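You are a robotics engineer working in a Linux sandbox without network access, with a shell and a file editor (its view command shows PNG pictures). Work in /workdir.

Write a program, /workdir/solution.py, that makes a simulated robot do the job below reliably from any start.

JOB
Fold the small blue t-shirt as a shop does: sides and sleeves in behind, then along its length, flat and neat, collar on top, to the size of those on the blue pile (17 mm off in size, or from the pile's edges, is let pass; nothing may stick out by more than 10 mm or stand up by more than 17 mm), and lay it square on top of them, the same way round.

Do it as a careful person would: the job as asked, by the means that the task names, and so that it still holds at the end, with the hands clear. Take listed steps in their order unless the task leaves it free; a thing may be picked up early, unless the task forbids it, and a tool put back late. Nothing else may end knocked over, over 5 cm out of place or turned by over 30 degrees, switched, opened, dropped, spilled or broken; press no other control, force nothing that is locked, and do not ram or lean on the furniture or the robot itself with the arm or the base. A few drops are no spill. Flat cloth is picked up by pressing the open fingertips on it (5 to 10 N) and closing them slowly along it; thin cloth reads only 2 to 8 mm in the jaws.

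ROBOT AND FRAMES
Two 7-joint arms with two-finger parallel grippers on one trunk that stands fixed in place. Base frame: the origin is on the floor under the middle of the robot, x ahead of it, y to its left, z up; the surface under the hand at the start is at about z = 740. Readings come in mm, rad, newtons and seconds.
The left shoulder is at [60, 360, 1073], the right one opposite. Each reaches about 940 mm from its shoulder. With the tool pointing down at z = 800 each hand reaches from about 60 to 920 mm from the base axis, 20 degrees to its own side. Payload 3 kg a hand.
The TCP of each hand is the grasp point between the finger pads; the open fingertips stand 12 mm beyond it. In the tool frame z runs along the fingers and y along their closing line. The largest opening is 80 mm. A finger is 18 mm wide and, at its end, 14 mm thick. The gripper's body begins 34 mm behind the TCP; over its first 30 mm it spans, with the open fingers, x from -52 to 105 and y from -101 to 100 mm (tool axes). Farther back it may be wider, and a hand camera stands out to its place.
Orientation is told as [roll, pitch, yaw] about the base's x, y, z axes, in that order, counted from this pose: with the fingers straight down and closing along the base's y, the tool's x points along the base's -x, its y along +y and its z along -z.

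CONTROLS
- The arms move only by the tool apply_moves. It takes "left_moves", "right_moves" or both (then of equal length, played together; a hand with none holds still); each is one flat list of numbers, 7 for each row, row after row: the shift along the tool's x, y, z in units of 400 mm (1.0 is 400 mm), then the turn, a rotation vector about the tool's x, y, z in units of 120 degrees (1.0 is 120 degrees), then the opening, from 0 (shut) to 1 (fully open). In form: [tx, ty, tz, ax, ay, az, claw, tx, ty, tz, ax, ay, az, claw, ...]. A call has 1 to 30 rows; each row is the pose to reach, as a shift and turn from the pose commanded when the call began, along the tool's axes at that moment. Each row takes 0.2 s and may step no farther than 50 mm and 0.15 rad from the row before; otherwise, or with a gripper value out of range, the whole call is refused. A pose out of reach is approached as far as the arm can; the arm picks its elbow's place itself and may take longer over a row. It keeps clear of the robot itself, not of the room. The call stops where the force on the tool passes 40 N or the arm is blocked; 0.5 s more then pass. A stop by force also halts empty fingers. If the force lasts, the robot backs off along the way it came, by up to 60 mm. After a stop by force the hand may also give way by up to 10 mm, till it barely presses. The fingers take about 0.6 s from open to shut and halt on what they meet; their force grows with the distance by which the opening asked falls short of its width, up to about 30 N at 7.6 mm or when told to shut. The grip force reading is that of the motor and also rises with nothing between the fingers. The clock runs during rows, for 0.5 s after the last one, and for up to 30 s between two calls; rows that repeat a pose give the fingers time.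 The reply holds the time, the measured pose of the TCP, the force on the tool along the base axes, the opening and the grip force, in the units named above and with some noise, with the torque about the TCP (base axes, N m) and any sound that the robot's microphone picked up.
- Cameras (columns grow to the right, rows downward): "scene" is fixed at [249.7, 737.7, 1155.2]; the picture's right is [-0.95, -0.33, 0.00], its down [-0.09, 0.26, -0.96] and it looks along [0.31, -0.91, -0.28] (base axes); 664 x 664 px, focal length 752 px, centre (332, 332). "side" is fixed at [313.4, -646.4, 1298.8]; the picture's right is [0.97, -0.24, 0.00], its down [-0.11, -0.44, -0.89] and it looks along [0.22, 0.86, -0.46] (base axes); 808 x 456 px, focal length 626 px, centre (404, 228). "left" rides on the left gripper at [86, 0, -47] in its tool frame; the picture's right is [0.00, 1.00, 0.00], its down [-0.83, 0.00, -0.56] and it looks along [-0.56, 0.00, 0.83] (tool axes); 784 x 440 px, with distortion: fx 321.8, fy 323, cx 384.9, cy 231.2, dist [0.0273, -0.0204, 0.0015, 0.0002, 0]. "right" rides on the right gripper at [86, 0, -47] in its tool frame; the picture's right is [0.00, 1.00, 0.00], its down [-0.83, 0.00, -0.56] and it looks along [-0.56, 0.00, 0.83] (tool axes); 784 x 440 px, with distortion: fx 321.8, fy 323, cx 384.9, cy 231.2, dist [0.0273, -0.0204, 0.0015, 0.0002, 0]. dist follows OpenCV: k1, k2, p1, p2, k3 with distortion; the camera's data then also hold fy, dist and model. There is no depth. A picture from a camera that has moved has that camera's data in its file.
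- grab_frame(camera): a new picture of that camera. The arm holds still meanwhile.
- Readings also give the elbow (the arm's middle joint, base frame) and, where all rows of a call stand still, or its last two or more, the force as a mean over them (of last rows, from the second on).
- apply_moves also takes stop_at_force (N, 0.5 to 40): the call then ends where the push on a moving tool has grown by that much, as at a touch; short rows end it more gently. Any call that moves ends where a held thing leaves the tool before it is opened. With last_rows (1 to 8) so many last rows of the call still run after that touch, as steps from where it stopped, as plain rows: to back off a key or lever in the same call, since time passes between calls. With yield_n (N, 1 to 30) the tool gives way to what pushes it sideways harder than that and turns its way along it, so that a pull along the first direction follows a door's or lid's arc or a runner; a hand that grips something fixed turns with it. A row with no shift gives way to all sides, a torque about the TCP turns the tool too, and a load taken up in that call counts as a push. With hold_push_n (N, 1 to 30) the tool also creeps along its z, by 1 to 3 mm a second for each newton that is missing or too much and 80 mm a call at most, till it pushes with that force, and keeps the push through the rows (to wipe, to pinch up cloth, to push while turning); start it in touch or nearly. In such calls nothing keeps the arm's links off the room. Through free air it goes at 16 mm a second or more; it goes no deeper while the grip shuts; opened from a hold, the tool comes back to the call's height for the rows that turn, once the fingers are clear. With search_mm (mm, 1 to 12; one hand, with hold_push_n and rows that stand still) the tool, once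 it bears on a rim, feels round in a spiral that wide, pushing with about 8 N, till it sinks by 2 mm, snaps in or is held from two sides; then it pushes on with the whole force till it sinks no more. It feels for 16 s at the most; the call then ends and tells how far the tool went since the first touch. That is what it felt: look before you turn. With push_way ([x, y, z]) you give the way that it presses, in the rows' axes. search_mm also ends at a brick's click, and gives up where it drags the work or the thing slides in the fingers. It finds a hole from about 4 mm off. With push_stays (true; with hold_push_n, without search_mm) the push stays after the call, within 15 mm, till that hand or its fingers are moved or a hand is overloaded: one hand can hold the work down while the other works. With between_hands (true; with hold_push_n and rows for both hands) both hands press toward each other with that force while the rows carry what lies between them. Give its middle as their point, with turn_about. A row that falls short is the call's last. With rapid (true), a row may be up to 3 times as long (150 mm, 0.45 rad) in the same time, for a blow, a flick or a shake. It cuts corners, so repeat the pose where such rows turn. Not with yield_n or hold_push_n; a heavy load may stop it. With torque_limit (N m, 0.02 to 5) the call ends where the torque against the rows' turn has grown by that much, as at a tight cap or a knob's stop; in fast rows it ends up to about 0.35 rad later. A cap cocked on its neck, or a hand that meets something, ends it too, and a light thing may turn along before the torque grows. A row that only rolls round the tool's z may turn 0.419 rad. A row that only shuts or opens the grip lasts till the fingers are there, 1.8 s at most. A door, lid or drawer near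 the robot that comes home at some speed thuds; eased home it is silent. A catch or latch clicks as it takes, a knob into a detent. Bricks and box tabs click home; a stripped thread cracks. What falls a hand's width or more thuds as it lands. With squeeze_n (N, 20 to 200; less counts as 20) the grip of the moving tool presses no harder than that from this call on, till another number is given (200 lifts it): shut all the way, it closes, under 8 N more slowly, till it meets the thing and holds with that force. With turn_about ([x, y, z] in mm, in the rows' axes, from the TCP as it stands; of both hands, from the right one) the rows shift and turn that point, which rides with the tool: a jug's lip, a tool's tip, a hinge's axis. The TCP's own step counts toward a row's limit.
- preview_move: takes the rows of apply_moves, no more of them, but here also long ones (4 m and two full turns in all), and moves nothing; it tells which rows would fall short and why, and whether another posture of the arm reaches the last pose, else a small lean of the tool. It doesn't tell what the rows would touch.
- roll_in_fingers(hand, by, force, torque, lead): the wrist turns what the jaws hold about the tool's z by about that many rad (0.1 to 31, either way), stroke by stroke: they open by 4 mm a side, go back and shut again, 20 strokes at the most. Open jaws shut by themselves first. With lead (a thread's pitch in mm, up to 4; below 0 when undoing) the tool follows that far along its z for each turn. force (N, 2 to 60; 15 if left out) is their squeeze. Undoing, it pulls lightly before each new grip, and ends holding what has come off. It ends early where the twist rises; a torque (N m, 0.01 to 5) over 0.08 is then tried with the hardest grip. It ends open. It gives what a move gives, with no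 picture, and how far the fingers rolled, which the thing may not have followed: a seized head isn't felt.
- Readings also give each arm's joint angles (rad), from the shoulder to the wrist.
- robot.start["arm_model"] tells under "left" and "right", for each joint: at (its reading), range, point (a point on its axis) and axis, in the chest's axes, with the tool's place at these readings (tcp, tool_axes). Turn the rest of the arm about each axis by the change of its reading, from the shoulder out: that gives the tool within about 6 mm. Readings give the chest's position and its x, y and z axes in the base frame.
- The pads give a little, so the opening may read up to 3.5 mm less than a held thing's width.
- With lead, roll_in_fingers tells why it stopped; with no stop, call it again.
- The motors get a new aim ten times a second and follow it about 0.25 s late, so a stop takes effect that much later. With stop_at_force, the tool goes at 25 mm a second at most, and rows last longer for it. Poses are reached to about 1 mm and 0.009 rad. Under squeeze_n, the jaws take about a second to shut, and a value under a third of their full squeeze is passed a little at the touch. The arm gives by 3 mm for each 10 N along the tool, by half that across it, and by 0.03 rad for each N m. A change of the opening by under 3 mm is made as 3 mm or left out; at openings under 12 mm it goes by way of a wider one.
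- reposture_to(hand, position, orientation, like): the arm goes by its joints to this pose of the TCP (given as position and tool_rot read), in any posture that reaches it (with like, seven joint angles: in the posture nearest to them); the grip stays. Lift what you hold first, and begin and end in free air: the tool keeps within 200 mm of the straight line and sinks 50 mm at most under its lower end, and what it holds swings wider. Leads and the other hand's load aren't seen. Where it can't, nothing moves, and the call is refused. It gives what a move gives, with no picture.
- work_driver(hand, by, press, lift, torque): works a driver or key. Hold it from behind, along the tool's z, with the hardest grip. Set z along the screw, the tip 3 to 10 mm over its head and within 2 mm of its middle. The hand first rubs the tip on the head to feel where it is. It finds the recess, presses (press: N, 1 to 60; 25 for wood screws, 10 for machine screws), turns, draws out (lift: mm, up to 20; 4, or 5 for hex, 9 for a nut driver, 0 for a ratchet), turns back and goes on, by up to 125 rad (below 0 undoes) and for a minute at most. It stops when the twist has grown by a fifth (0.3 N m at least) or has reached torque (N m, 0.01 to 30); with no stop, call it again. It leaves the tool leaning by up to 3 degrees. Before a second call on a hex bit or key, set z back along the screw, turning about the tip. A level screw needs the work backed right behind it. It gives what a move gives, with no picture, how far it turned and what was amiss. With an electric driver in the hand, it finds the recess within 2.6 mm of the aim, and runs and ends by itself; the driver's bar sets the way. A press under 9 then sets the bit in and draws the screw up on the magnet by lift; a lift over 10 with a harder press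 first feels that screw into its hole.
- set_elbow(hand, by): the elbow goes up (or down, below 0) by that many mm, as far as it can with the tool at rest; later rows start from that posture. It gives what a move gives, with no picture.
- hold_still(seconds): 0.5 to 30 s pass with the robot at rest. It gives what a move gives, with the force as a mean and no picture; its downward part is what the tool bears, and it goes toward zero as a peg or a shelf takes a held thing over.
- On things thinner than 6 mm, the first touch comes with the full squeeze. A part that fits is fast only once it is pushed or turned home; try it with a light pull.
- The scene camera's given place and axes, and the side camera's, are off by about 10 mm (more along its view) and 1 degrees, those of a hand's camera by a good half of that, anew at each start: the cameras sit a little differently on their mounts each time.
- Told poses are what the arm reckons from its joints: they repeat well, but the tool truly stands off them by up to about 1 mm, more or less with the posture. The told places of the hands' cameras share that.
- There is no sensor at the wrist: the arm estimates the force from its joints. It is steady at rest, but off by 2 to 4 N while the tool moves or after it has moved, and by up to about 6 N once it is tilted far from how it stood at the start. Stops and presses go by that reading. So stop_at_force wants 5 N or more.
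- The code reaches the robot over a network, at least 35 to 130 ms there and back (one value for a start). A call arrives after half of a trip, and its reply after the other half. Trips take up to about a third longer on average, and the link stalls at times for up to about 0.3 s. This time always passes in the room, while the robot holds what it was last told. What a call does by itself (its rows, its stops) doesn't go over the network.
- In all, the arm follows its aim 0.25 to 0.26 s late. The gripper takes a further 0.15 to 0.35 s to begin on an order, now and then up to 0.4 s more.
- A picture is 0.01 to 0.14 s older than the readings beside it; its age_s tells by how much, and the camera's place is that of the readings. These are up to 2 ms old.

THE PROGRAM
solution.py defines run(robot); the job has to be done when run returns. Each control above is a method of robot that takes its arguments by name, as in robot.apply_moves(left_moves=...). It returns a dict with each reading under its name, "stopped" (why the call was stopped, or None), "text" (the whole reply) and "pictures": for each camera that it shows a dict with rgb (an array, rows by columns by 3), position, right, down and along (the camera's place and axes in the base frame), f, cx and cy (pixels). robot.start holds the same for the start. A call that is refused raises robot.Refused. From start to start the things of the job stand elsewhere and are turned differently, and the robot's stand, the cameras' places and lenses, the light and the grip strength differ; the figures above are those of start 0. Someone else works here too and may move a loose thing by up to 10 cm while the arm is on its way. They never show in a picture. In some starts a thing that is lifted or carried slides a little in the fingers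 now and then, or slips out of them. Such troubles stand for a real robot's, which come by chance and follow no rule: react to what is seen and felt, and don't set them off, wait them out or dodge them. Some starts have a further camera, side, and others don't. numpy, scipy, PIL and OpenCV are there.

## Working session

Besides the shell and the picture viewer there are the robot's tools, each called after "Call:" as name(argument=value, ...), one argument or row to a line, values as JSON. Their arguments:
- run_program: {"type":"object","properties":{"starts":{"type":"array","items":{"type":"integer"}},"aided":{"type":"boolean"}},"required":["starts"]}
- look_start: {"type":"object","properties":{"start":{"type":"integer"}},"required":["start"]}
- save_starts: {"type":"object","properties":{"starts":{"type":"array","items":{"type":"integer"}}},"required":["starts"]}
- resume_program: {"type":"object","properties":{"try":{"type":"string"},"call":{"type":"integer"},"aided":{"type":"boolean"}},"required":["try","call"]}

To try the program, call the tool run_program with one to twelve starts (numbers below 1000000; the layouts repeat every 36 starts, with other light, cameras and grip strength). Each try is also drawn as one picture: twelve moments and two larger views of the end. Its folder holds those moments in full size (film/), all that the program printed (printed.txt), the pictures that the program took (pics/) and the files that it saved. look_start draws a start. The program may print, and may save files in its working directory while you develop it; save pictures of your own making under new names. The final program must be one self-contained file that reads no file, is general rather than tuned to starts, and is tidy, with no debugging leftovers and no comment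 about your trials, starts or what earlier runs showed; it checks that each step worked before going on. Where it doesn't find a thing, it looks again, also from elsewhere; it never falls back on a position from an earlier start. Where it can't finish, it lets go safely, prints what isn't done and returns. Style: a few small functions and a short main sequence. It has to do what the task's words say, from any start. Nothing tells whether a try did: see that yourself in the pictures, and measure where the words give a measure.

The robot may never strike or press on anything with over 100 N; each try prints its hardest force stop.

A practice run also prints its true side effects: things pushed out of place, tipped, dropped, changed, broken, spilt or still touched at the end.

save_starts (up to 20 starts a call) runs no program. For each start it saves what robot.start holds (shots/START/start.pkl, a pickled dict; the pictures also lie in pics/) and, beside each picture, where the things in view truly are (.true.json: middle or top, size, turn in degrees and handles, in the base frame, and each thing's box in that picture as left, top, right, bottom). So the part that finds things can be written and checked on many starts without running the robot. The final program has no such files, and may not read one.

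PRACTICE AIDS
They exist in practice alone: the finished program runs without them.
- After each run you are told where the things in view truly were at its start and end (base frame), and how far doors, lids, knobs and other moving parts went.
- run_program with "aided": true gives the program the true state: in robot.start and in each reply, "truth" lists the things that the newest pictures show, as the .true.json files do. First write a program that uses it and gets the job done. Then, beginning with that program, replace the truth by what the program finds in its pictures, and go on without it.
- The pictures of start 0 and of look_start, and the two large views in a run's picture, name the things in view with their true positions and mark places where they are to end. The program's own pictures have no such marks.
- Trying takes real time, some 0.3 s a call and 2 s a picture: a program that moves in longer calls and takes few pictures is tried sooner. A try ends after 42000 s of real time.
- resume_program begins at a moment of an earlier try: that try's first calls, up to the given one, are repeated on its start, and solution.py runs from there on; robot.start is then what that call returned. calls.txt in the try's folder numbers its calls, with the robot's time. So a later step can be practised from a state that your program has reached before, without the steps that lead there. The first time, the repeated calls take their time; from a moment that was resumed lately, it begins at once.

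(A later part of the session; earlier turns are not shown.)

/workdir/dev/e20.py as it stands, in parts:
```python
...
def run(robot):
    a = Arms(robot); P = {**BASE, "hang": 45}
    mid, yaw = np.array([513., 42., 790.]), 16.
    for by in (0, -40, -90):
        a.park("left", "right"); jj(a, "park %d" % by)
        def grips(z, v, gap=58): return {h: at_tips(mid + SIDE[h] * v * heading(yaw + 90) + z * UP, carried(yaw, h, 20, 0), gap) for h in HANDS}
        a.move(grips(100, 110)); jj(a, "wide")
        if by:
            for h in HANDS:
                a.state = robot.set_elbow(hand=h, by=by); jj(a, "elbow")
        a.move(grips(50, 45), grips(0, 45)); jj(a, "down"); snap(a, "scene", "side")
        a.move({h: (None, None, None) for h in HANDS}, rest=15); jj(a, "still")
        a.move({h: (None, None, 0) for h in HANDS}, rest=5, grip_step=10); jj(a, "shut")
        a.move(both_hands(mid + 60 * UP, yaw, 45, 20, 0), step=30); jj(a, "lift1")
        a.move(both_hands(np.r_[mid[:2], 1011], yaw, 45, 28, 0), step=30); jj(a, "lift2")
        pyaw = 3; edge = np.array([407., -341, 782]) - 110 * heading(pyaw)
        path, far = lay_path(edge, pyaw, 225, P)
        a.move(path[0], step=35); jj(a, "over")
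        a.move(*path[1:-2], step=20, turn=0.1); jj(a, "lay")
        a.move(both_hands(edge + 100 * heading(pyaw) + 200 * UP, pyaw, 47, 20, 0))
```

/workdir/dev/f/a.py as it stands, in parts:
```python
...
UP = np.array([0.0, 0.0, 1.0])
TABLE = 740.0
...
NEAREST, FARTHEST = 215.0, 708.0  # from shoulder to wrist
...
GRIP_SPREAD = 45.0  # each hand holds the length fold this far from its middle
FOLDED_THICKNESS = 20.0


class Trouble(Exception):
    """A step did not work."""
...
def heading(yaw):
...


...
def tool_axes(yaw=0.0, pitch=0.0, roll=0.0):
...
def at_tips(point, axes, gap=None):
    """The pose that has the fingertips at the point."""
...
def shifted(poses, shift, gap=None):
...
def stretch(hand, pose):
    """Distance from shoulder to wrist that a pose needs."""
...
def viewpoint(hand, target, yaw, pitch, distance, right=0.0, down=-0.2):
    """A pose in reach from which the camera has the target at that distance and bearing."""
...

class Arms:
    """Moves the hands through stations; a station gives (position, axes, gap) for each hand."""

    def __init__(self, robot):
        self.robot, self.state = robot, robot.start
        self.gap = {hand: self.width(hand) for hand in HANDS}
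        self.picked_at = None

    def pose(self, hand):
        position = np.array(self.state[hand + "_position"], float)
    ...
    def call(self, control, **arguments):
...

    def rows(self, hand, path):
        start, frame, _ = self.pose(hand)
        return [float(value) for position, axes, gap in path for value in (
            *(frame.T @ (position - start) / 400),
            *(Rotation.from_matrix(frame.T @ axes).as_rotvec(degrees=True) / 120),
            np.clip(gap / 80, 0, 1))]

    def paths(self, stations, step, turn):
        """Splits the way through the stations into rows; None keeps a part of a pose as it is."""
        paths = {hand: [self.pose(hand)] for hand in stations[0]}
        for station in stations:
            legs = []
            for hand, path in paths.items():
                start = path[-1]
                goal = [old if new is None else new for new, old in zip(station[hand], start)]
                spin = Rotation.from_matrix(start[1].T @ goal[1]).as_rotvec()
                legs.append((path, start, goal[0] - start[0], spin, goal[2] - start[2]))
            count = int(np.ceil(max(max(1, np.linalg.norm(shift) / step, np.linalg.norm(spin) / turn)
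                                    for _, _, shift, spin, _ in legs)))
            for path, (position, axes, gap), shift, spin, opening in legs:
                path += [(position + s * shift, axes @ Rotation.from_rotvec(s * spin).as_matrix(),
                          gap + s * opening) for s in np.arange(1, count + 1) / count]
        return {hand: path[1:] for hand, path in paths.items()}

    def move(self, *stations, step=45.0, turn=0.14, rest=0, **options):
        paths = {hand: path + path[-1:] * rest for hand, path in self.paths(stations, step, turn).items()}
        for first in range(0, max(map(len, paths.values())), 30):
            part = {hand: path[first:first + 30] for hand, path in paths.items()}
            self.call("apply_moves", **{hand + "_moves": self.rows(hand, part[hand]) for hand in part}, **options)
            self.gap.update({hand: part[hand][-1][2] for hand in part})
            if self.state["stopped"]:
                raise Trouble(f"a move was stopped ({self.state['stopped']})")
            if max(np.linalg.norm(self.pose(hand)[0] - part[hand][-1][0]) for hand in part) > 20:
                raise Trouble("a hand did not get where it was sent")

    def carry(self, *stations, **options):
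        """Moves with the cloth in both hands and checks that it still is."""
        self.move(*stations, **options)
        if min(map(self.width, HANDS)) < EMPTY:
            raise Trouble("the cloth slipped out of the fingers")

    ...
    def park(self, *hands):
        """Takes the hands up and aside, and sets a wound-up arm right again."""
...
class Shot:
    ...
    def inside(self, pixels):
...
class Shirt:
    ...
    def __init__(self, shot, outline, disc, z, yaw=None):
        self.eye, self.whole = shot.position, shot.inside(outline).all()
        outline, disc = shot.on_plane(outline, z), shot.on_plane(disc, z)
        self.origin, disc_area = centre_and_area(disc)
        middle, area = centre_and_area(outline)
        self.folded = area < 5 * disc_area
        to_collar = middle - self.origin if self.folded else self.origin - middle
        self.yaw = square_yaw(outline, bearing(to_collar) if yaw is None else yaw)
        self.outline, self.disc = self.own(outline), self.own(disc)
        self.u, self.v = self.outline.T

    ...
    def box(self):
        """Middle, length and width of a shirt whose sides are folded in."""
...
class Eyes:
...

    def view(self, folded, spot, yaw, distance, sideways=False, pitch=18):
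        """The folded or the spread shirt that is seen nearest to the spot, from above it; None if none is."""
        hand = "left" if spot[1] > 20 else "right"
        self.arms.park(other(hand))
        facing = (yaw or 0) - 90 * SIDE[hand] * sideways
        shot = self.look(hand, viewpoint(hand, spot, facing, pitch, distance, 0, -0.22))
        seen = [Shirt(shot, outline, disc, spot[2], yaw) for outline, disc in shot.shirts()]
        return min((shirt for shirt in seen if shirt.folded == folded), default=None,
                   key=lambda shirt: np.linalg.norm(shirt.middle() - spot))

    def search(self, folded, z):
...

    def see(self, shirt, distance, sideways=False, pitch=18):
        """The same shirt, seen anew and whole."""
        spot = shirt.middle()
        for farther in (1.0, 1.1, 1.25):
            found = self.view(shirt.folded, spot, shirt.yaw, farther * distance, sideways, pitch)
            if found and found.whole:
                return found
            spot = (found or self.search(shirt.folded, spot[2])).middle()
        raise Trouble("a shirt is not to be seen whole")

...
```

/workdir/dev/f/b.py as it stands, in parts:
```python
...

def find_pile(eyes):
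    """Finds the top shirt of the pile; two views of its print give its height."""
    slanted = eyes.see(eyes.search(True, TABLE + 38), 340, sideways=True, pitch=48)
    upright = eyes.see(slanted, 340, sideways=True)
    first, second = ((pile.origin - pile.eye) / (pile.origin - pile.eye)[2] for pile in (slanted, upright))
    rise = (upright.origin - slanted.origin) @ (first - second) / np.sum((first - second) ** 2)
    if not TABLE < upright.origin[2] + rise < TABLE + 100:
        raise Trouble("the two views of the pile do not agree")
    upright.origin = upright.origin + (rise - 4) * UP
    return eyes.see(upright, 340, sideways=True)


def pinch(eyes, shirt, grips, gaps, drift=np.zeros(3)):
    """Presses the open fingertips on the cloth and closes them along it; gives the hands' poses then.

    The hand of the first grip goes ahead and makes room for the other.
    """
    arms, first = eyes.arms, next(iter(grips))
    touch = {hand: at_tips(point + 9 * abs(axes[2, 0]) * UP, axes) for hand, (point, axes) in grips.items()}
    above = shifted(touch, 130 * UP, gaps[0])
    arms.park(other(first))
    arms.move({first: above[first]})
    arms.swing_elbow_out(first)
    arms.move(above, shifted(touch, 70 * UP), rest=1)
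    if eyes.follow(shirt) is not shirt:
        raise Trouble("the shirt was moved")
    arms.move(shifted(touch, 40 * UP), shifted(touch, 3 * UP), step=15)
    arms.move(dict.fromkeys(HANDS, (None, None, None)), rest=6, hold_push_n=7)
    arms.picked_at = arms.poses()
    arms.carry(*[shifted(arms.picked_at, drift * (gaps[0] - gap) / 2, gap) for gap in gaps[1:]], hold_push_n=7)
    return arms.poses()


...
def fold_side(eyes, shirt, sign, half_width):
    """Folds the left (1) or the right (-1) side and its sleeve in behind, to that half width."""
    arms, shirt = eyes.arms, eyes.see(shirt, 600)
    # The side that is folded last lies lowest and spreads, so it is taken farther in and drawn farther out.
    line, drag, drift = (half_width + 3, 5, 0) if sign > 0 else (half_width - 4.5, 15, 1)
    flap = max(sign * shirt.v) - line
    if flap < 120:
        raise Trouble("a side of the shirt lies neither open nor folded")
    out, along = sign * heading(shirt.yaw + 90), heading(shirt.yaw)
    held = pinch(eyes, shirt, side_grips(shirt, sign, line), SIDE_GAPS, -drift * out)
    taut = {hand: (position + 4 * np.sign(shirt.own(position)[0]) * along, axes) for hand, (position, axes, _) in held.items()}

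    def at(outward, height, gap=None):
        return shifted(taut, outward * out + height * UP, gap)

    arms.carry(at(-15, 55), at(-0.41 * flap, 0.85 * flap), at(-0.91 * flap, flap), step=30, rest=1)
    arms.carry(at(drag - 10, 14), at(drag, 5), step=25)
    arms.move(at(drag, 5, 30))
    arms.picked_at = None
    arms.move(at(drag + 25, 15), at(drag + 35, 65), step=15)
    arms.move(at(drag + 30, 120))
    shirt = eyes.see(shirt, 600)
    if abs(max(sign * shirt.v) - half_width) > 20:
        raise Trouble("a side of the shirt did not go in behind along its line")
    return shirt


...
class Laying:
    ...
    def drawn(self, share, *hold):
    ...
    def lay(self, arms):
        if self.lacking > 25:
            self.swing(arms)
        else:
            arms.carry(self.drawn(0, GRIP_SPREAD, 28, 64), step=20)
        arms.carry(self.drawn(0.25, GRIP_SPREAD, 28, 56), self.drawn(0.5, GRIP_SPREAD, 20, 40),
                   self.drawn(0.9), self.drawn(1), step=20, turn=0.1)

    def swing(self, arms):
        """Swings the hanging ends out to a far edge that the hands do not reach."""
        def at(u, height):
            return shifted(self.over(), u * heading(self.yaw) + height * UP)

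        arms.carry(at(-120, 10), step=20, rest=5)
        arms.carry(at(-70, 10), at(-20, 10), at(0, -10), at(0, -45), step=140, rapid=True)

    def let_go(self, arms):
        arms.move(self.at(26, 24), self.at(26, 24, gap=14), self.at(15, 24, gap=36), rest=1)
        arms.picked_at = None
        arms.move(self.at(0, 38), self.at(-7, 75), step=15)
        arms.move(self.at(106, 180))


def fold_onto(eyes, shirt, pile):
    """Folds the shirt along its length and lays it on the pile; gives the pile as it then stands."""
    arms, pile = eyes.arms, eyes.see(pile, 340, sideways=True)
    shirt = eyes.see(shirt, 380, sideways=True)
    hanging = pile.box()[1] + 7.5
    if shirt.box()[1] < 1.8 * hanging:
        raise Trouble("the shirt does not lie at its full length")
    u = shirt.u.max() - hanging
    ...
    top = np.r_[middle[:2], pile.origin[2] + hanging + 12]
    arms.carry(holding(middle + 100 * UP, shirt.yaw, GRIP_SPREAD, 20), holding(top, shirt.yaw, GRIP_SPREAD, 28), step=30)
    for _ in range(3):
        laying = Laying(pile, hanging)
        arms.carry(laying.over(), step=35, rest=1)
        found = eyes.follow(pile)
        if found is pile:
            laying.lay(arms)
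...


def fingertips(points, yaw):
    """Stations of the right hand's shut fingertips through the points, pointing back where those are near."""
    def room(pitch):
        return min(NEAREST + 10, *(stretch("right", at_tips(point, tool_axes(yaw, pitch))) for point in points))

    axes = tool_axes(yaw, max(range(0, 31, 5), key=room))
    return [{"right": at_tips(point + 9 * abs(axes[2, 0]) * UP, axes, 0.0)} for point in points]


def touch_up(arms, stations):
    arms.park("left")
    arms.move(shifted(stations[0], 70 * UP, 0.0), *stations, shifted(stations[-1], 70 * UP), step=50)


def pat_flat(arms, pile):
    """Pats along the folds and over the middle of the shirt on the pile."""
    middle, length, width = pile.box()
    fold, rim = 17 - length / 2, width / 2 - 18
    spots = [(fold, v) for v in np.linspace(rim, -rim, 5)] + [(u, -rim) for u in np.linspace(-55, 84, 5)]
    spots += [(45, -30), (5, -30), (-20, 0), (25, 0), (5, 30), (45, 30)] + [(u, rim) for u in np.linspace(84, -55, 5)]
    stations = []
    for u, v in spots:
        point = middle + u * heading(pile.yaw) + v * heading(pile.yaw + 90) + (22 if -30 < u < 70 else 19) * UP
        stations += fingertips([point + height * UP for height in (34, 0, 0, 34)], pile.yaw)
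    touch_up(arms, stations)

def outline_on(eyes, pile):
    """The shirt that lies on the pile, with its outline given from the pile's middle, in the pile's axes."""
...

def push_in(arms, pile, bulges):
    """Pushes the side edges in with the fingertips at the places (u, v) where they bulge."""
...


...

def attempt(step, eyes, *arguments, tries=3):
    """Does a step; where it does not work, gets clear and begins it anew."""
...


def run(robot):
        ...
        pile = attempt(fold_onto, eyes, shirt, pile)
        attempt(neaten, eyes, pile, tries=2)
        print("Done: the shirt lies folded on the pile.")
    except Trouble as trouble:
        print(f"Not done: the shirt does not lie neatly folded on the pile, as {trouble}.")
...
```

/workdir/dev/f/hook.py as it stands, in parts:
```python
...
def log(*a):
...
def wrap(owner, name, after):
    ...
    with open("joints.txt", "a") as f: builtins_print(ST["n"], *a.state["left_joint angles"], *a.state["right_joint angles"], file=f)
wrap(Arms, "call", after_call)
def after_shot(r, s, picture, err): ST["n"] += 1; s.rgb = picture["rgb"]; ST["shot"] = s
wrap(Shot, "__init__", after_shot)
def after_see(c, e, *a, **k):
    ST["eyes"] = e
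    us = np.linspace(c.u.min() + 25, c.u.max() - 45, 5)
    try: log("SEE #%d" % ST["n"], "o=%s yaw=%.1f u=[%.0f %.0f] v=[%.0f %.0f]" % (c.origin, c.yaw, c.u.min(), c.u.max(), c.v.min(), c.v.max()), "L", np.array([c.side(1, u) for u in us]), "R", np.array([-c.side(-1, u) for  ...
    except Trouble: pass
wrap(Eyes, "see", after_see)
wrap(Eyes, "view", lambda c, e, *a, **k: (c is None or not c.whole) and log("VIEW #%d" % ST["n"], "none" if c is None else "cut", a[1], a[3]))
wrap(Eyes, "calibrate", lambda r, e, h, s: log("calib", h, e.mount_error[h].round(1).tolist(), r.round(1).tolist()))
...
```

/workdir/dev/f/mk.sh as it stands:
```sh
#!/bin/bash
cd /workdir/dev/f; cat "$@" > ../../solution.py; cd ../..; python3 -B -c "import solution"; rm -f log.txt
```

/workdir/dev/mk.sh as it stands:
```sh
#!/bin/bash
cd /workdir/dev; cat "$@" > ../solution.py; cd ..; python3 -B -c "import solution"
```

```bash
cd /workdir; cat runs/022_start583/log.txt | cut -c1-200; ls runs | tail -30 | tr '\n' ' '
```

```text
start 583
calib right [1.5, 1.2, -12.5, 0.3, 0.1, 0.1] [590.5, 62.4, 743.4]
calib left [-1.3, 0.0, -13.6, -0.0, 0.5, 0.1] [592.0, 61.3, 745.3]
SEE #44 o=[ 346. -422.  778.] yaw=-3.4 u=[-65 148] v=[-90 94] L [92. 93. 93. 93. 93.] R [26. 72. 90. 88. 87.]
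SEE #47 o=[ 342. -424.  778.] yaw=-2.8 u=[-62 153] v=[-90 86] L [81. 83. 84. 85. 86.] R [85. 86. 88. 90. 89.]
SEE #50 o=[ 341. -423.  770.] yaw=-2.7 u=[-63 157] v=[-92 88] L [82. 84. 86. 87. 87.] R [88. 89. 91. 92. 91.]
SEE #53 o=[592.  61. 745.] yaw=8.4 u=[-284 159] v=[-255 255] L [162. 163. 162. 238. 148.] R [164. 163. 163. 236. 148.]
REPOSTURE left [-0.51, 0.87, 0.98, 1.71, -0.83, 1.04, 0.91]
FOLLOW #59 same best 662 here 662 else 497 at 0 0 0
pinched  #62 t=97 rt=322 | l [694. 165. 755.] w=4.2 | r [317. 109. 755.] w=4.4
SEE #70 o=[588.  90. 745.] yaw=9.0 u=[-285 152] v=[-247 84] L [79. 78. 78. 80. 82.] R [152. 154. 155. 229. 147.]
REPOSTURE left [-0.18, 0.05, -0.02, 2.12, -0.0, 0.97, -0.2]
SEE #74 o=[588.  92. 745.] yaw=8.4 u=[-285 152] v=[-246 85] L [76. 76. 78. 79. 84.] R [154. 156. 156. 226. 148.]
REPOSTURE left [-0.22, 1.14, 1.1, 1.34, -1.02, 1.26, 1.07]
FOLLOW #80 same best 690 here 690 else 467 at 0 0 0
pinched  #83 t=142 rt=502 | l [704.  42. 755.] w=6.2 | r [335.  -8. 755.] w=4.2
REPOSTURE left [-0.24, 0.05, 0.04, 2.12, -0.01, 0.97, -0.19]
SEE #92 o=[589.  89. 745.] yaw=8.6 u=[-286 152] v=[-94 85] L [77. 78. 79. 81. 84.] R [86. 86. 89. 92. 92.]
SEE #95 o=[ 341. -424.  770.] yaw=-2.6 u=[-63 157] v=[-93 88] L [82. 84. 86. 87. 87.] R [87. 88. 90. 92. 91.]
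SEE #98 o=[589.  86. 745.] yaw=8.9 u=[-293 157] v=[-94 87] L [82. 82. 82. 84. 86.] R [85. 86. 89. 92. 93.]
REPOSTURE right [-0.33, 0.64, 0.97, 2.12, -0.39, 0.53, -0.89]
FOLLOW #104 same best 580 here 580 else 526 at 6 3 0
pinched  #107 t=197 rt=813 | l [514. 117. 759.] w=7.2 | r [528.  27. 758.] w=8.2
FOLLOW #111 same best 365 here 365 else 239 at 0 0 2
laid far=236 #113 t=210 rt=1093 | l [ 308. -372.  819.] w=7.0 | r [ 302. -475.  819.] w=7.8
let go   #116 t=216 rt=1188 | l [ 387. -378.  970.] w=36.1 | r [ 384. -479.  969.] w=35.8
PILE [388.5, -428.0, 769.7] 176.7 x 218.5 yaw -2.6
patted   #121 t=256 rt=1752 | l [ 600.  470. 1024.] w=80.0 | r [ 339. -356.  907.] w=0.0
SEE #124 o=[ 346. -420.  790.] yaw=0.8 u=[-75 158] v=[-116 89] L [87. 87. 87. 88. 87.] R [ 86.  96. 105. 112. 115.]
OUTLINE #124 L 90 93 96 100 97 R 83 91 98 102 103 near -118 far 112 max 100 103
ONPILE  own 90,38 83,-30 53,27 35,-6 box -103,-84 88,-105 98,90 -106,85 top 29.0 mid 10.0
PUSHED #128 [[-25, 96], [25, 100], [70, 100], [-25, -98], [25, -102], [70, -103]]
SEE #131 o=[ 342. -418.  790.] yaw=0.3 u=[-75 156] v=[-103 91] L [84. 87. 87. 89. 90.] R [ 88.  94.  99. 101. 102.]
OUTLINE #131 L 92 95 99 104 103 R 82 87 90 88 88 near -122 far 111 max 104 90
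ONPILE  own 84,46 81,-21 48,35 32,0 box -113,84 -102,-84 88,-90 91,98 top 29.0 mid 11.0
PUSHED #134 [[-25, 99], [25, 104], [70, 104]]
SEE #137 o=[ 335. -424.  790.] yaw=-4.6 u=[-75 159] v=[-102 92] L [84. 86. 86. 89. 91.] R [ 89.  94.  98. 100. 101.]
OUTLINE #137 L 88 88 87 90 87 R 89 96 100 103 105 near -128 far 104 max 90 105
ONPILE  own 81,32 74,-36 45,22 26,-11 box -113,-87 77,-108 90,83 -114,82 top 32.0 mid 11.0
PRINT neaten: the shirt does not lie square on the pile (an edge is 19 mm off)
REPOSTURE right [-0.21, 0.05, 0.01, 2.11, 0.0, 0.98, -0.2]
patted   #144 t=330 rt=2013 | l [ 600.  470. 1030.] w=80.0 | r [ 340. -356.  906.] w=0.0
SEE #147 o=[ 333. -425.  790.] yaw=-1.1 u=[-73 160] v=[-113 90] L [88. 88. 88. 89. 89.] R [ 87.  96. 103. 107. 111.]
OUTLINE #147 L 88 88 91 93 89 R 90 98 104 108 105 near -128 far 103 max 93 109
ONPILE  own 80,32 73,-38 43,22 25,-11 box -115,-88 75,-112 89,84 -115,83 top 28.0 mid 10.0
PUSHED #150 [[-75, -97], [-25, -104], [25, -108], [70, -109]]
SEE #153 o=[ 336. -409.  790.] yaw=-0.7 u=[-74 159] v=[-110 90] L [87. 87. 87. 89. 89.] R [ 87.  95. 102. 107. 109.]
OUTLINE #153 L 104 104 107 110 106 R 73 80 85 89 87 near -127 far 104 max 110 89
ONPILE  own 82,49 76,-21 45,39 27,6 box -112,-72 76,-92 90,101 -115,98 top 28.0 mid 10.0
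PUSHED #156 [[-75, 105], [-25, 109], [25, 110], [70, 110]]
SEE #159 o=[ 336. -419.  790.] yaw=0.3 u=[-74 159] v=[-109 87] L [85. 85. 85. 86. 84.] R [ 87.  95. 102. 105. 108.]
OUTLINE #159 L 90 92 96 97 95 R 83 90 95 97 96 near -127 far 106 max 98 97
ONPILE  own 82,42 77,-28 45,31 28,-2 box -110,-84 79,-99 86,92 -116,85 top 29.0 mid 11.0
PRINT neaten: the shirt does not lie square on the pile (an edge is 18 mm off)
PRINT Not done: the shirt does not lie neatly folded on the pile, as the shirt does not lie square on the pile (an edge is 18 mm off).
end      #172 t=386 rt=2101 | l [ 600.  470. 1030.] w=80.0 | r [ 600. -471. 1030.] w=80.0
019_start46 019_start54 019_start55 019_start8 019_start86 020_start10 021_start541 021_start543 021_start544 021_start546 021_start549 021_start550 021_start551 021_start552 021_start554 021_start556 021_start557 021_start559 022_start576 022_start578 022_start581 022_start583 022_start584 022_start585 022_start586 022_start587 022_start589 022_start590 022_start591 022_start594 
```

```bash
cd /workdir/dev/f; cp a.py a_022.py; cp b.py b_022.py; python3 - <<'E'
a=open('a.py').read()
old=a[a.index('    def rows(self, hand, path):'):a.index('    def carry(self')]
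new='''    def paths(self, stations, step, turn):
        """Splits the way through the stations into rows; None keeps a part of a pose as it is."""
        paths = {hand: [self.pose(hand)] for hand in stations[0]}
        for station in stations:
            legs = []
            for hand, path in paths.items():
                start = path[-1]
                goal = [old if new is None else new for new, old in zip(station[hand], start)]
                spin = Rotation.from_matrix(start[1].T @ goal[1]).as_rotvec()
                legs.append((path, start, goal[0] - start[0], spin, goal[2] - start[2]))
            count = int(np.ceil(max(max(1, np.linalg.norm(shift) / step, np.linalg.norm(spin) / turn)
                                    for _, _, shift, spin, _ in legs)))
            for path, (position, axes, gap), shift, spin, opening in legs:
                path += [(position + s * shift, axes @ Rotation.from_rotvec(s * spin).as_matrix(),
                          gap + s * opening) for s in np.arange(1, count + 1) / count]
        return paths

    def move(self, *stations, step=45.0, turn=0.14, rest=1, **options):
        paths = {hand: path + path[-1:] * rest for hand, path in self.paths(stations, step, turn).items()}
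        for first in range(0, max(map(len, paths.values())) - 1, 30):
            part = {hand: path[first:first + 31] for hand, path in paths.items()}
            self.call("apply_moves", **{hand + "_moves": rows(*part[hand]) for hand in part}, **options)
            self.gap.update({hand: part[hand][-1][2] for hand in part})
            if self.state["stopped"]:
                raise Trouble(f"a move was stopped ({self.state['stopped']})")
            missed = max(np.linalg.norm(self.pose(hand)[0] - part[hand][-1][0]) for hand in part)
            if missed > 20 and "hold_push_n" not in options:
                raise Trouble("a hand did not get where it was sent")

'''
a=a.replace(old,new)
a=a.replace('''class Arms:
''','''def rows(start, *path):
    """The rows of apply_moves that lead from the start through the poses of the path."""
    origin, frame, _ = start
    return [float(value) for position, axes, gap in path for value in (
        *(frame.T @ (position - origin) / 400),
        *(Rotation.from_matrix(frame.T @ axes).as_rotvec(degrees=True) / 120),
        np.clip(gap / 80, 0, 1))]


class Arms:
''')
a=a.replace('''        self.eye, self.whole = shot.position, shot.inside(outline).all()
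''','''        self.whole = shot.inside(outline).all()
''')
a=a.replace("def view(self, folded, spot, yaw, distance, sideways=False, pitch=18):","def view(self, folded, spot, yaw, distance, sideways=False):")
a=a.replace("viewpoint(hand, spot, facing, pitch, distance, 0, -0.22)","viewpoint(hand, spot, facing, 18, distance, 0, -0.22)")
a=a.replace("def see(self, shirt, distance, sideways=False, pitch=18):","def see(self, shirt, distance, sideways=False):")
a=a.replace("farther * distance, sideways, pitch)","farther * distance, sideways)")
open('a.py','w').write(a)

b=open('b.py').read()
old=b[b.index('def find_pile'):b.index('def pinch')]
new='''def fingertips(points, yaw):
    """Stations of the right hand's shut fingertips through the points, pointing back where those are near."""
    def room(pitch):
        return min(NEAREST + 10, *(stretch("right", at_tips(point, tool_axes(yaw, pitch))) for point in points))

    axes = tool_axes(yaw, max(range(0, 31, 5), key=room))
    return [{"right": at_tips(point + 9 * abs(axes[2, 0]) * UP, axes, 0.0)} for point in points]


def find_pile(eyes):
    """Finds the top shirt of the pile and feels how high it lies."""
    arms, pile = eyes.arms, eyes.see(eyes.search(True, TABLE + 34), 340, sideways=True)
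    high, low = fingertips([np.r_[pile.middle()[:2], TABLE + height] for height in (150, 90)], pile.yaw)
    arms.park("left")
    arms.move(high, low, step=30)
    arms.move({"right": (None, None, None)}, rest=24, hold_push_n=7)
    sunk = low["right"][0][2] - arms.pose("right")[0][2]
    arms.move(high)
    if not 5 < sunk < 75:
        raise Trouble("the top of the pile is not felt")
    pile.origin[2] = TABLE + 90 - sunk - RIM_DROP
    return eyes.see(pile, 340, sideways=True)


'''
b=b.replace(old,new)
i=b.rindex('def fingertips'); b=b[:i]+b[b.index('def touch_up'):]
b=b.replace("shifted(stations[-1], 70 * UP), step=50)","shifted(stations[-1], 70 * UP), step=49)")
b=b.replace('''        if self.lacking > 25:
            self.swing(arms)
        else:
            arms.carry(self.drawn(0, GRIP_SPREAD, 28, 64), step=20)
        arms.carry(self.drawn(0.25, GRIP_SPREAD, 28, 56), self.drawn(0.5, GRIP_SPREAD, 20, 40),
                   self.drawn(0.9), self.drawn(1), step=20, turn=0.1)
''','''        way = [self.drawn(0, GRIP_SPREAD, 28, 64), self.drawn(0.25, GRIP_SPREAD, 28, 56),
               self.drawn(0.5, GRIP_SPREAD, 20, 40), self.drawn(0.9), self.drawn(1)]
        if self.lacking > 25:
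            self.swing(arms)
            del way[0]
        arms.carry(*way, step=20, turn=0.1)
''')
b=b.replace("step=140, rapid=True)","step=140, rest=0, rapid=True)")
b=b.replace(", step=30, rest=1)",", step=30)").replace(", step=35, rest=1)",", step=35)").replace("gap=36), rest=1)","gap=36))").replace("70 * UP), rest=1)","70 * UP))")
old=b[b.index('def push_in'):b.index('def attempt')]
new='''def bulges(outline, half_width):
    """The places (u, v) where the side edges reach farthest beyond that half width."""
    found = []
    for u, v in sorted(outline[abs(outline[:, 1]) > half_width], key=lambda place: -abs(place[1])):
        if all(np.hypot(u - place[0], v - place[1]) > 30 for place in found):
            found.append((u, v))
    return sorted(found, key=lambda place: (place[1] > 0, place[0]))


def push_in(arms, pile, places):
    """Pushes the side edges in with the fingertips at the places (u, v), just above the pile."""
    middle, _, width = pile.box()
    stations = []
    for u, v in places:
        beside, out = middle + np.clip(u, -90, 90) * heading(pile.yaw), np.sign(v) * heading(pile.yaw + 90)
        start, end = abs(v) + 24, width / 2 + 8
        stroke = (start, 52), (start, 4), (end + 8, 4), (end, 4), (end, 4), (start, 6), (start, 52)
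        stations += fingertips([beside + far * out + (RIM_DROP + high) * UP for far, high in stroke], pile.yaw)
    touch_up(arms, stations)


def neaten(eyes, pile):
    """Pats the shirt flat and pushes in what bulges."""
    pat_flat(eyes.arms, pile)
    for _ in range(2):
        places = bulges(outline_on(eyes, pile)[1], pile.box()[2] / 2 + 9)
        if not places:
            break
        push_in(eyes.arms, pile, places)


def check_result(eyes, pile):
    """Checks that the shirt lies square on the pile and the same way round."""
    _, length, width = pile.box()
    top, outline = outline_on(eyes, pile)
    off = np.r_[outline.max(0), -outline.min(0)] - np.tile([length / 2 + 2, width / 2 + 2], 2)
    if abs(off).max() > 17 or top.u.max() < -top.u.min():
        raise Trouble(f"the shirt does not lie square on the pile (an edge is {abs(off).max():.0f} mm off)")


'''
b=b.replace(old,new)
b=b.replace('''        attempt(neaten, eyes, pile, tries=2)
''','''        attempt(neaten, eyes, pile, tries=2)
        check_result(eyes, pile)
''')
open('b.py','w').write(b)
a=open('a.py').read()
a=a.replace("FOLDED_THICKNESS = 20.0\n","FOLDED_THICKNESS = 20.0\nRIM_DROP = 8.0  # the outline of a folded shirt lies this far below its top\n")
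open('a.py','w').write(a)
h=open('hook.py').read()
h=h.replace('''wrap(Arms, "call", after_call)
''','''wrap(Arms, "call", after_call)
_paths = Arms.paths
def paths(self, *a): ST["paths"] = _paths(self, *a); return ST["paths"]
Arms.paths = paths
def after_move(r, a, *s, **k):
    e = {h: a.pose(h)[0] - p[-1][0] for h, p in ST["paths"].items()}
    if max(map(np.linalg.norm, e.values())) > 2.5: log("LAG #%d" % ST["n"], sys._getframe(2).f_code.co_name, sys._getframe(3).f_code.co_name, k, {h: v.round(1).tolist() for h, v in e.items()})
wrap(Arms, "move", after_move)
wrap(G, "find_pile", lambda p, e: log("PILEZ %.1f" % p.origin[2]))
''')
open('hook.py','w').write(h)
E
./mk.sh a.py b.py hook.py; grep -n "rest=" a.py b.py; diff b_022.py b.py | head -150
```

```text
a.py:154:    def move(self, *stations, step=45.0, turn=0.14, rest=1, **options):
a.py:195:            succeeds(self.move, dict.fromkeys(HANDS, (None, None, 30.0)), rest=2)
a.py:359:            succeeds(self.arms.move, {hand: pose}, rest=2)
b.py:26:    arms.move({"right": (None, None, None)}, rest=24, hold_push_n=7)
b.py:50:    arms.move(dict.fromkeys(HANDS, (None, None, None)), rest=6, hold_push_n=7)
b.py:145:        arms.carry(at(-120, 10), step=20, rest=5)
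b.py:146:        arms.carry(at(-70, 10), at(-20, 10), at(0, -10), at(0, -45), step=140, rest=0, rapid=True)
10a11,19
> def fingertips(points, yaw):
>     """Stations of the right hand's shut fingertips through the points, pointing back where those are near."""
>     def room(pitch):
>         return min(NEAREST + 10, *(stretch("right", at_tips(point, tool_axes(yaw, pitch))) for point in points))
> 
>     axes = tool_axes(yaw, max(range(0, 31, 5), key=room))
>     return [{"right": at_tips(point + 9 * abs(axes[2, 0]) * UP, axes, 0.0)} for point in points]
> 
> 
12,20c21,32
<     """Finds the top shirt of the pile; two views of its print give its height."""
<     slanted = eyes.see(eyes.search(True, TABLE + 38), 340, sideways=True, pitch=48)
<     upright = eyes.see(slanted, 340, sideways=True)
<     first, second = ((pile.origin - pile.eye) / (pile.origin - pile.eye)[2] for pile in (slanted, upright))
<     rise = (upright.origin - slanted.origin) @ (first - second) / np.sum((first - second) ** 2)
<     if not TABLE < upright.origin[2] + rise < TABLE + 100:
<         raise Trouble("the two views of the pile do not agree")
<     upright.origin = upright.origin + (rise - 4) * UP
<     return eyes.see(upright, 340, sideways=True)
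---
>     """Finds the top shirt of the pile and feels how high it lies."""
>     arms, pile = eyes.arms, eyes.see(eyes.search(True, TABLE + 34), 340, sideways=True)
>     high, low = fingertips([np.r_[pile.middle()[:2], TABLE + height] for height in (150, 90)], pile.yaw)
>     arms.park("left")
>     arms.move(high, low, step=30)
>     arms.move({"right": (None, None, None)}, rest=24, hold_push_n=7)
>     sunk = low["right"][0][2] - arms.pose("right")[0][2]
>     arms.move(high)
>     if not 5 < sunk < 75:
>         raise Trouble("the top of the pile is not felt")
>     pile.origin[2] = TABLE + 90 - sunk - RIM_DROP
>     return eyes.see(pile, 340, sideways=True)
34c46
<     arms.move(above, shifted(touch, 70 * UP), rest=1)
---
>     arms.move(above, shifted(touch, 70 * UP))
74c86
<     arms.carry(at(-15, 55), at(-0.41 * flap, 0.85 * flap), at(-0.91 * flap, flap), step=30, rest=1)
---
>     arms.carry(at(-15, 55), at(-0.41 * flap, 0.85 * flap), at(-0.91 * flap, flap), step=30)
120a133,134
>         way = [self.drawn(0, GRIP_SPREAD, 28, 64), self.drawn(0.25, GRIP_SPREAD, 28, 56),
>                self.drawn(0.5, GRIP_SPREAD, 20, 40), self.drawn(0.9), self.drawn(1)]
123,126c137,138
<         else:
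<             arms.carry(self.drawn(0, GRIP_SPREAD, 28, 64), step=20)
<         arms.carry(self.drawn(0.25, GRIP_SPREAD, 28, 56), self.drawn(0.5, GRIP_SPREAD, 20, 40),
<                    self.drawn(0.9), self.drawn(1), step=20, turn=0.1)
---
>             del way[0]
>         arms.carry(*way, step=20, turn=0.1)
134c146
<         arms.carry(at(-70, 10), at(-20, 10), at(0, -10), at(0, -45), step=140, rapid=True)
---
>         arms.carry(at(-70, 10), at(-20, 10), at(0, -10), at(0, -45), step=140, rest=0, rapid=True)
137c149
<         arms.move(self.at(26, 24), self.at(26, 24, gap=14), self.at(15, 24, gap=36), rest=1)
---
>         arms.move(self.at(26, 24), self.at(26, 24, gap=14), self.at(15, 24, gap=36))
158c170
<         arms.carry(laying.over(), step=35, rest=1)
---
>         arms.carry(laying.over(), step=35)
168,176d179
< def fingertips(points, yaw):
<     """Stations of the right hand's shut fingertips through the points, pointing back where those are near."""
<     def room(pitch):
<         return min(NEAREST + 10, *(stretch("right", at_tips(point, tool_axes(yaw, pitch))) for point in points))
< 
<     axes = tool_axes(yaw, max(range(0, 31, 5), key=room))
<     return [{"right": at_tips(point + 9 * abs(axes[2, 0]) * UP, axes, 0.0)} for point in points]
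< 
< 
179c182
<     arms.move(shifted(stations[0], 70 * UP, 0.0), *stations, shifted(stations[-1], 70 * UP), step=50)
---
>     arms.move(shifted(stations[0], 70 * UP, 0.0), *stations, shifted(stations[-1], 70 * UP), step=49)
204,205c207,217
< def push_in(arms, pile, bulges):
<     """Pushes the side edges in with the fingertips at the places (u, v) where they bulge."""
---
> def bulges(outline, half_width):
>     """The places (u, v) where the side edges reach farthest beyond that half width."""
>     found = []
>     for u, v in sorted(outline[abs(outline[:, 1]) > half_width], key=lambda place: -abs(place[1])):
>         if all(np.hypot(u - place[0], v - place[1]) > 30 for place in found):
>             found.append((u, v))
>     return sorted(found, key=lambda place: (place[1] > 0, place[0]))
> 
> 
> def push_in(arms, pile, places):
>     """Pushes the side edges in with the fingertips at the places (u, v), just above the pile."""
208c220,221
<     for u, v in bulges:
---
>     for u, v in places:
>         beside, out = middle + np.clip(u, -90, 90) * heading(pile.yaw), np.sign(v) * heading(pile.yaw + 90)
210,212c223,224
<         stations += fingertips([middle + u * heading(pile.yaw) + np.sign(v) * out * heading(pile.yaw + 90) + height * UP
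<                                 for out, height in ((start, 60), (start, 12), (end + 8, 12), (end, 12), (end, 12), (start, 14), (start, 60))],
<                                pile.yaw)
---
>         stroke = (start, 52), (start, 4), (end + 8, 4), (end, 4), (end, 4), (start, 6), (start, 52)
>         stations += fingertips([beside + far * out + (RIM_DROP + high) * UP for far, high in stroke], pile.yaw)
217,218c229
<     """Pats the shirt flat, pushes in what bulges and checks how it lies on the pile."""
<     _, length, width = pile.box()
---
>     """Pats the shirt flat and pushes in what bulges."""
220,228c231,233
<     for turn in range(3):
<         top, outline = outline_on(eyes, pile)
<         bulges = []
<         for sign in (1, -1):
<             for u in (-75, -25, 25, 70):
<                 v = max(sign * outline[abs(outline[:, 0] - u) < 28, 1])
<                 if v > width / 2 + 7:
<                     bulges.append((u, sign * v))
<         if not bulges or turn == 2:
---
>     for _ in range(2):
>         places = bulges(outline_on(eyes, pile)[1], pile.box()[2] / 2 + 9)
>         if not places:
230,231c235,242
<         push_in(eyes.arms, pile, bulges)
<     off = np.r_[outline.max(0), -outline.min(0)] - np.tile([length / 2, width / 2], 2)
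---
>         push_in(eyes.arms, pile, places)
> 
> 
> def check_result(eyes, pile):
>     """Checks that the shirt lies square on the pile and the same way round."""
>     _, length, width = pile.box()
>     top, outline = outline_on(eyes, pile)
>     off = np.r_[outline.max(0), -outline.min(0)] - np.tile([length / 2 + 2, width / 2 + 2], 2)
257a269
>         check_result(eyes, pile)
```

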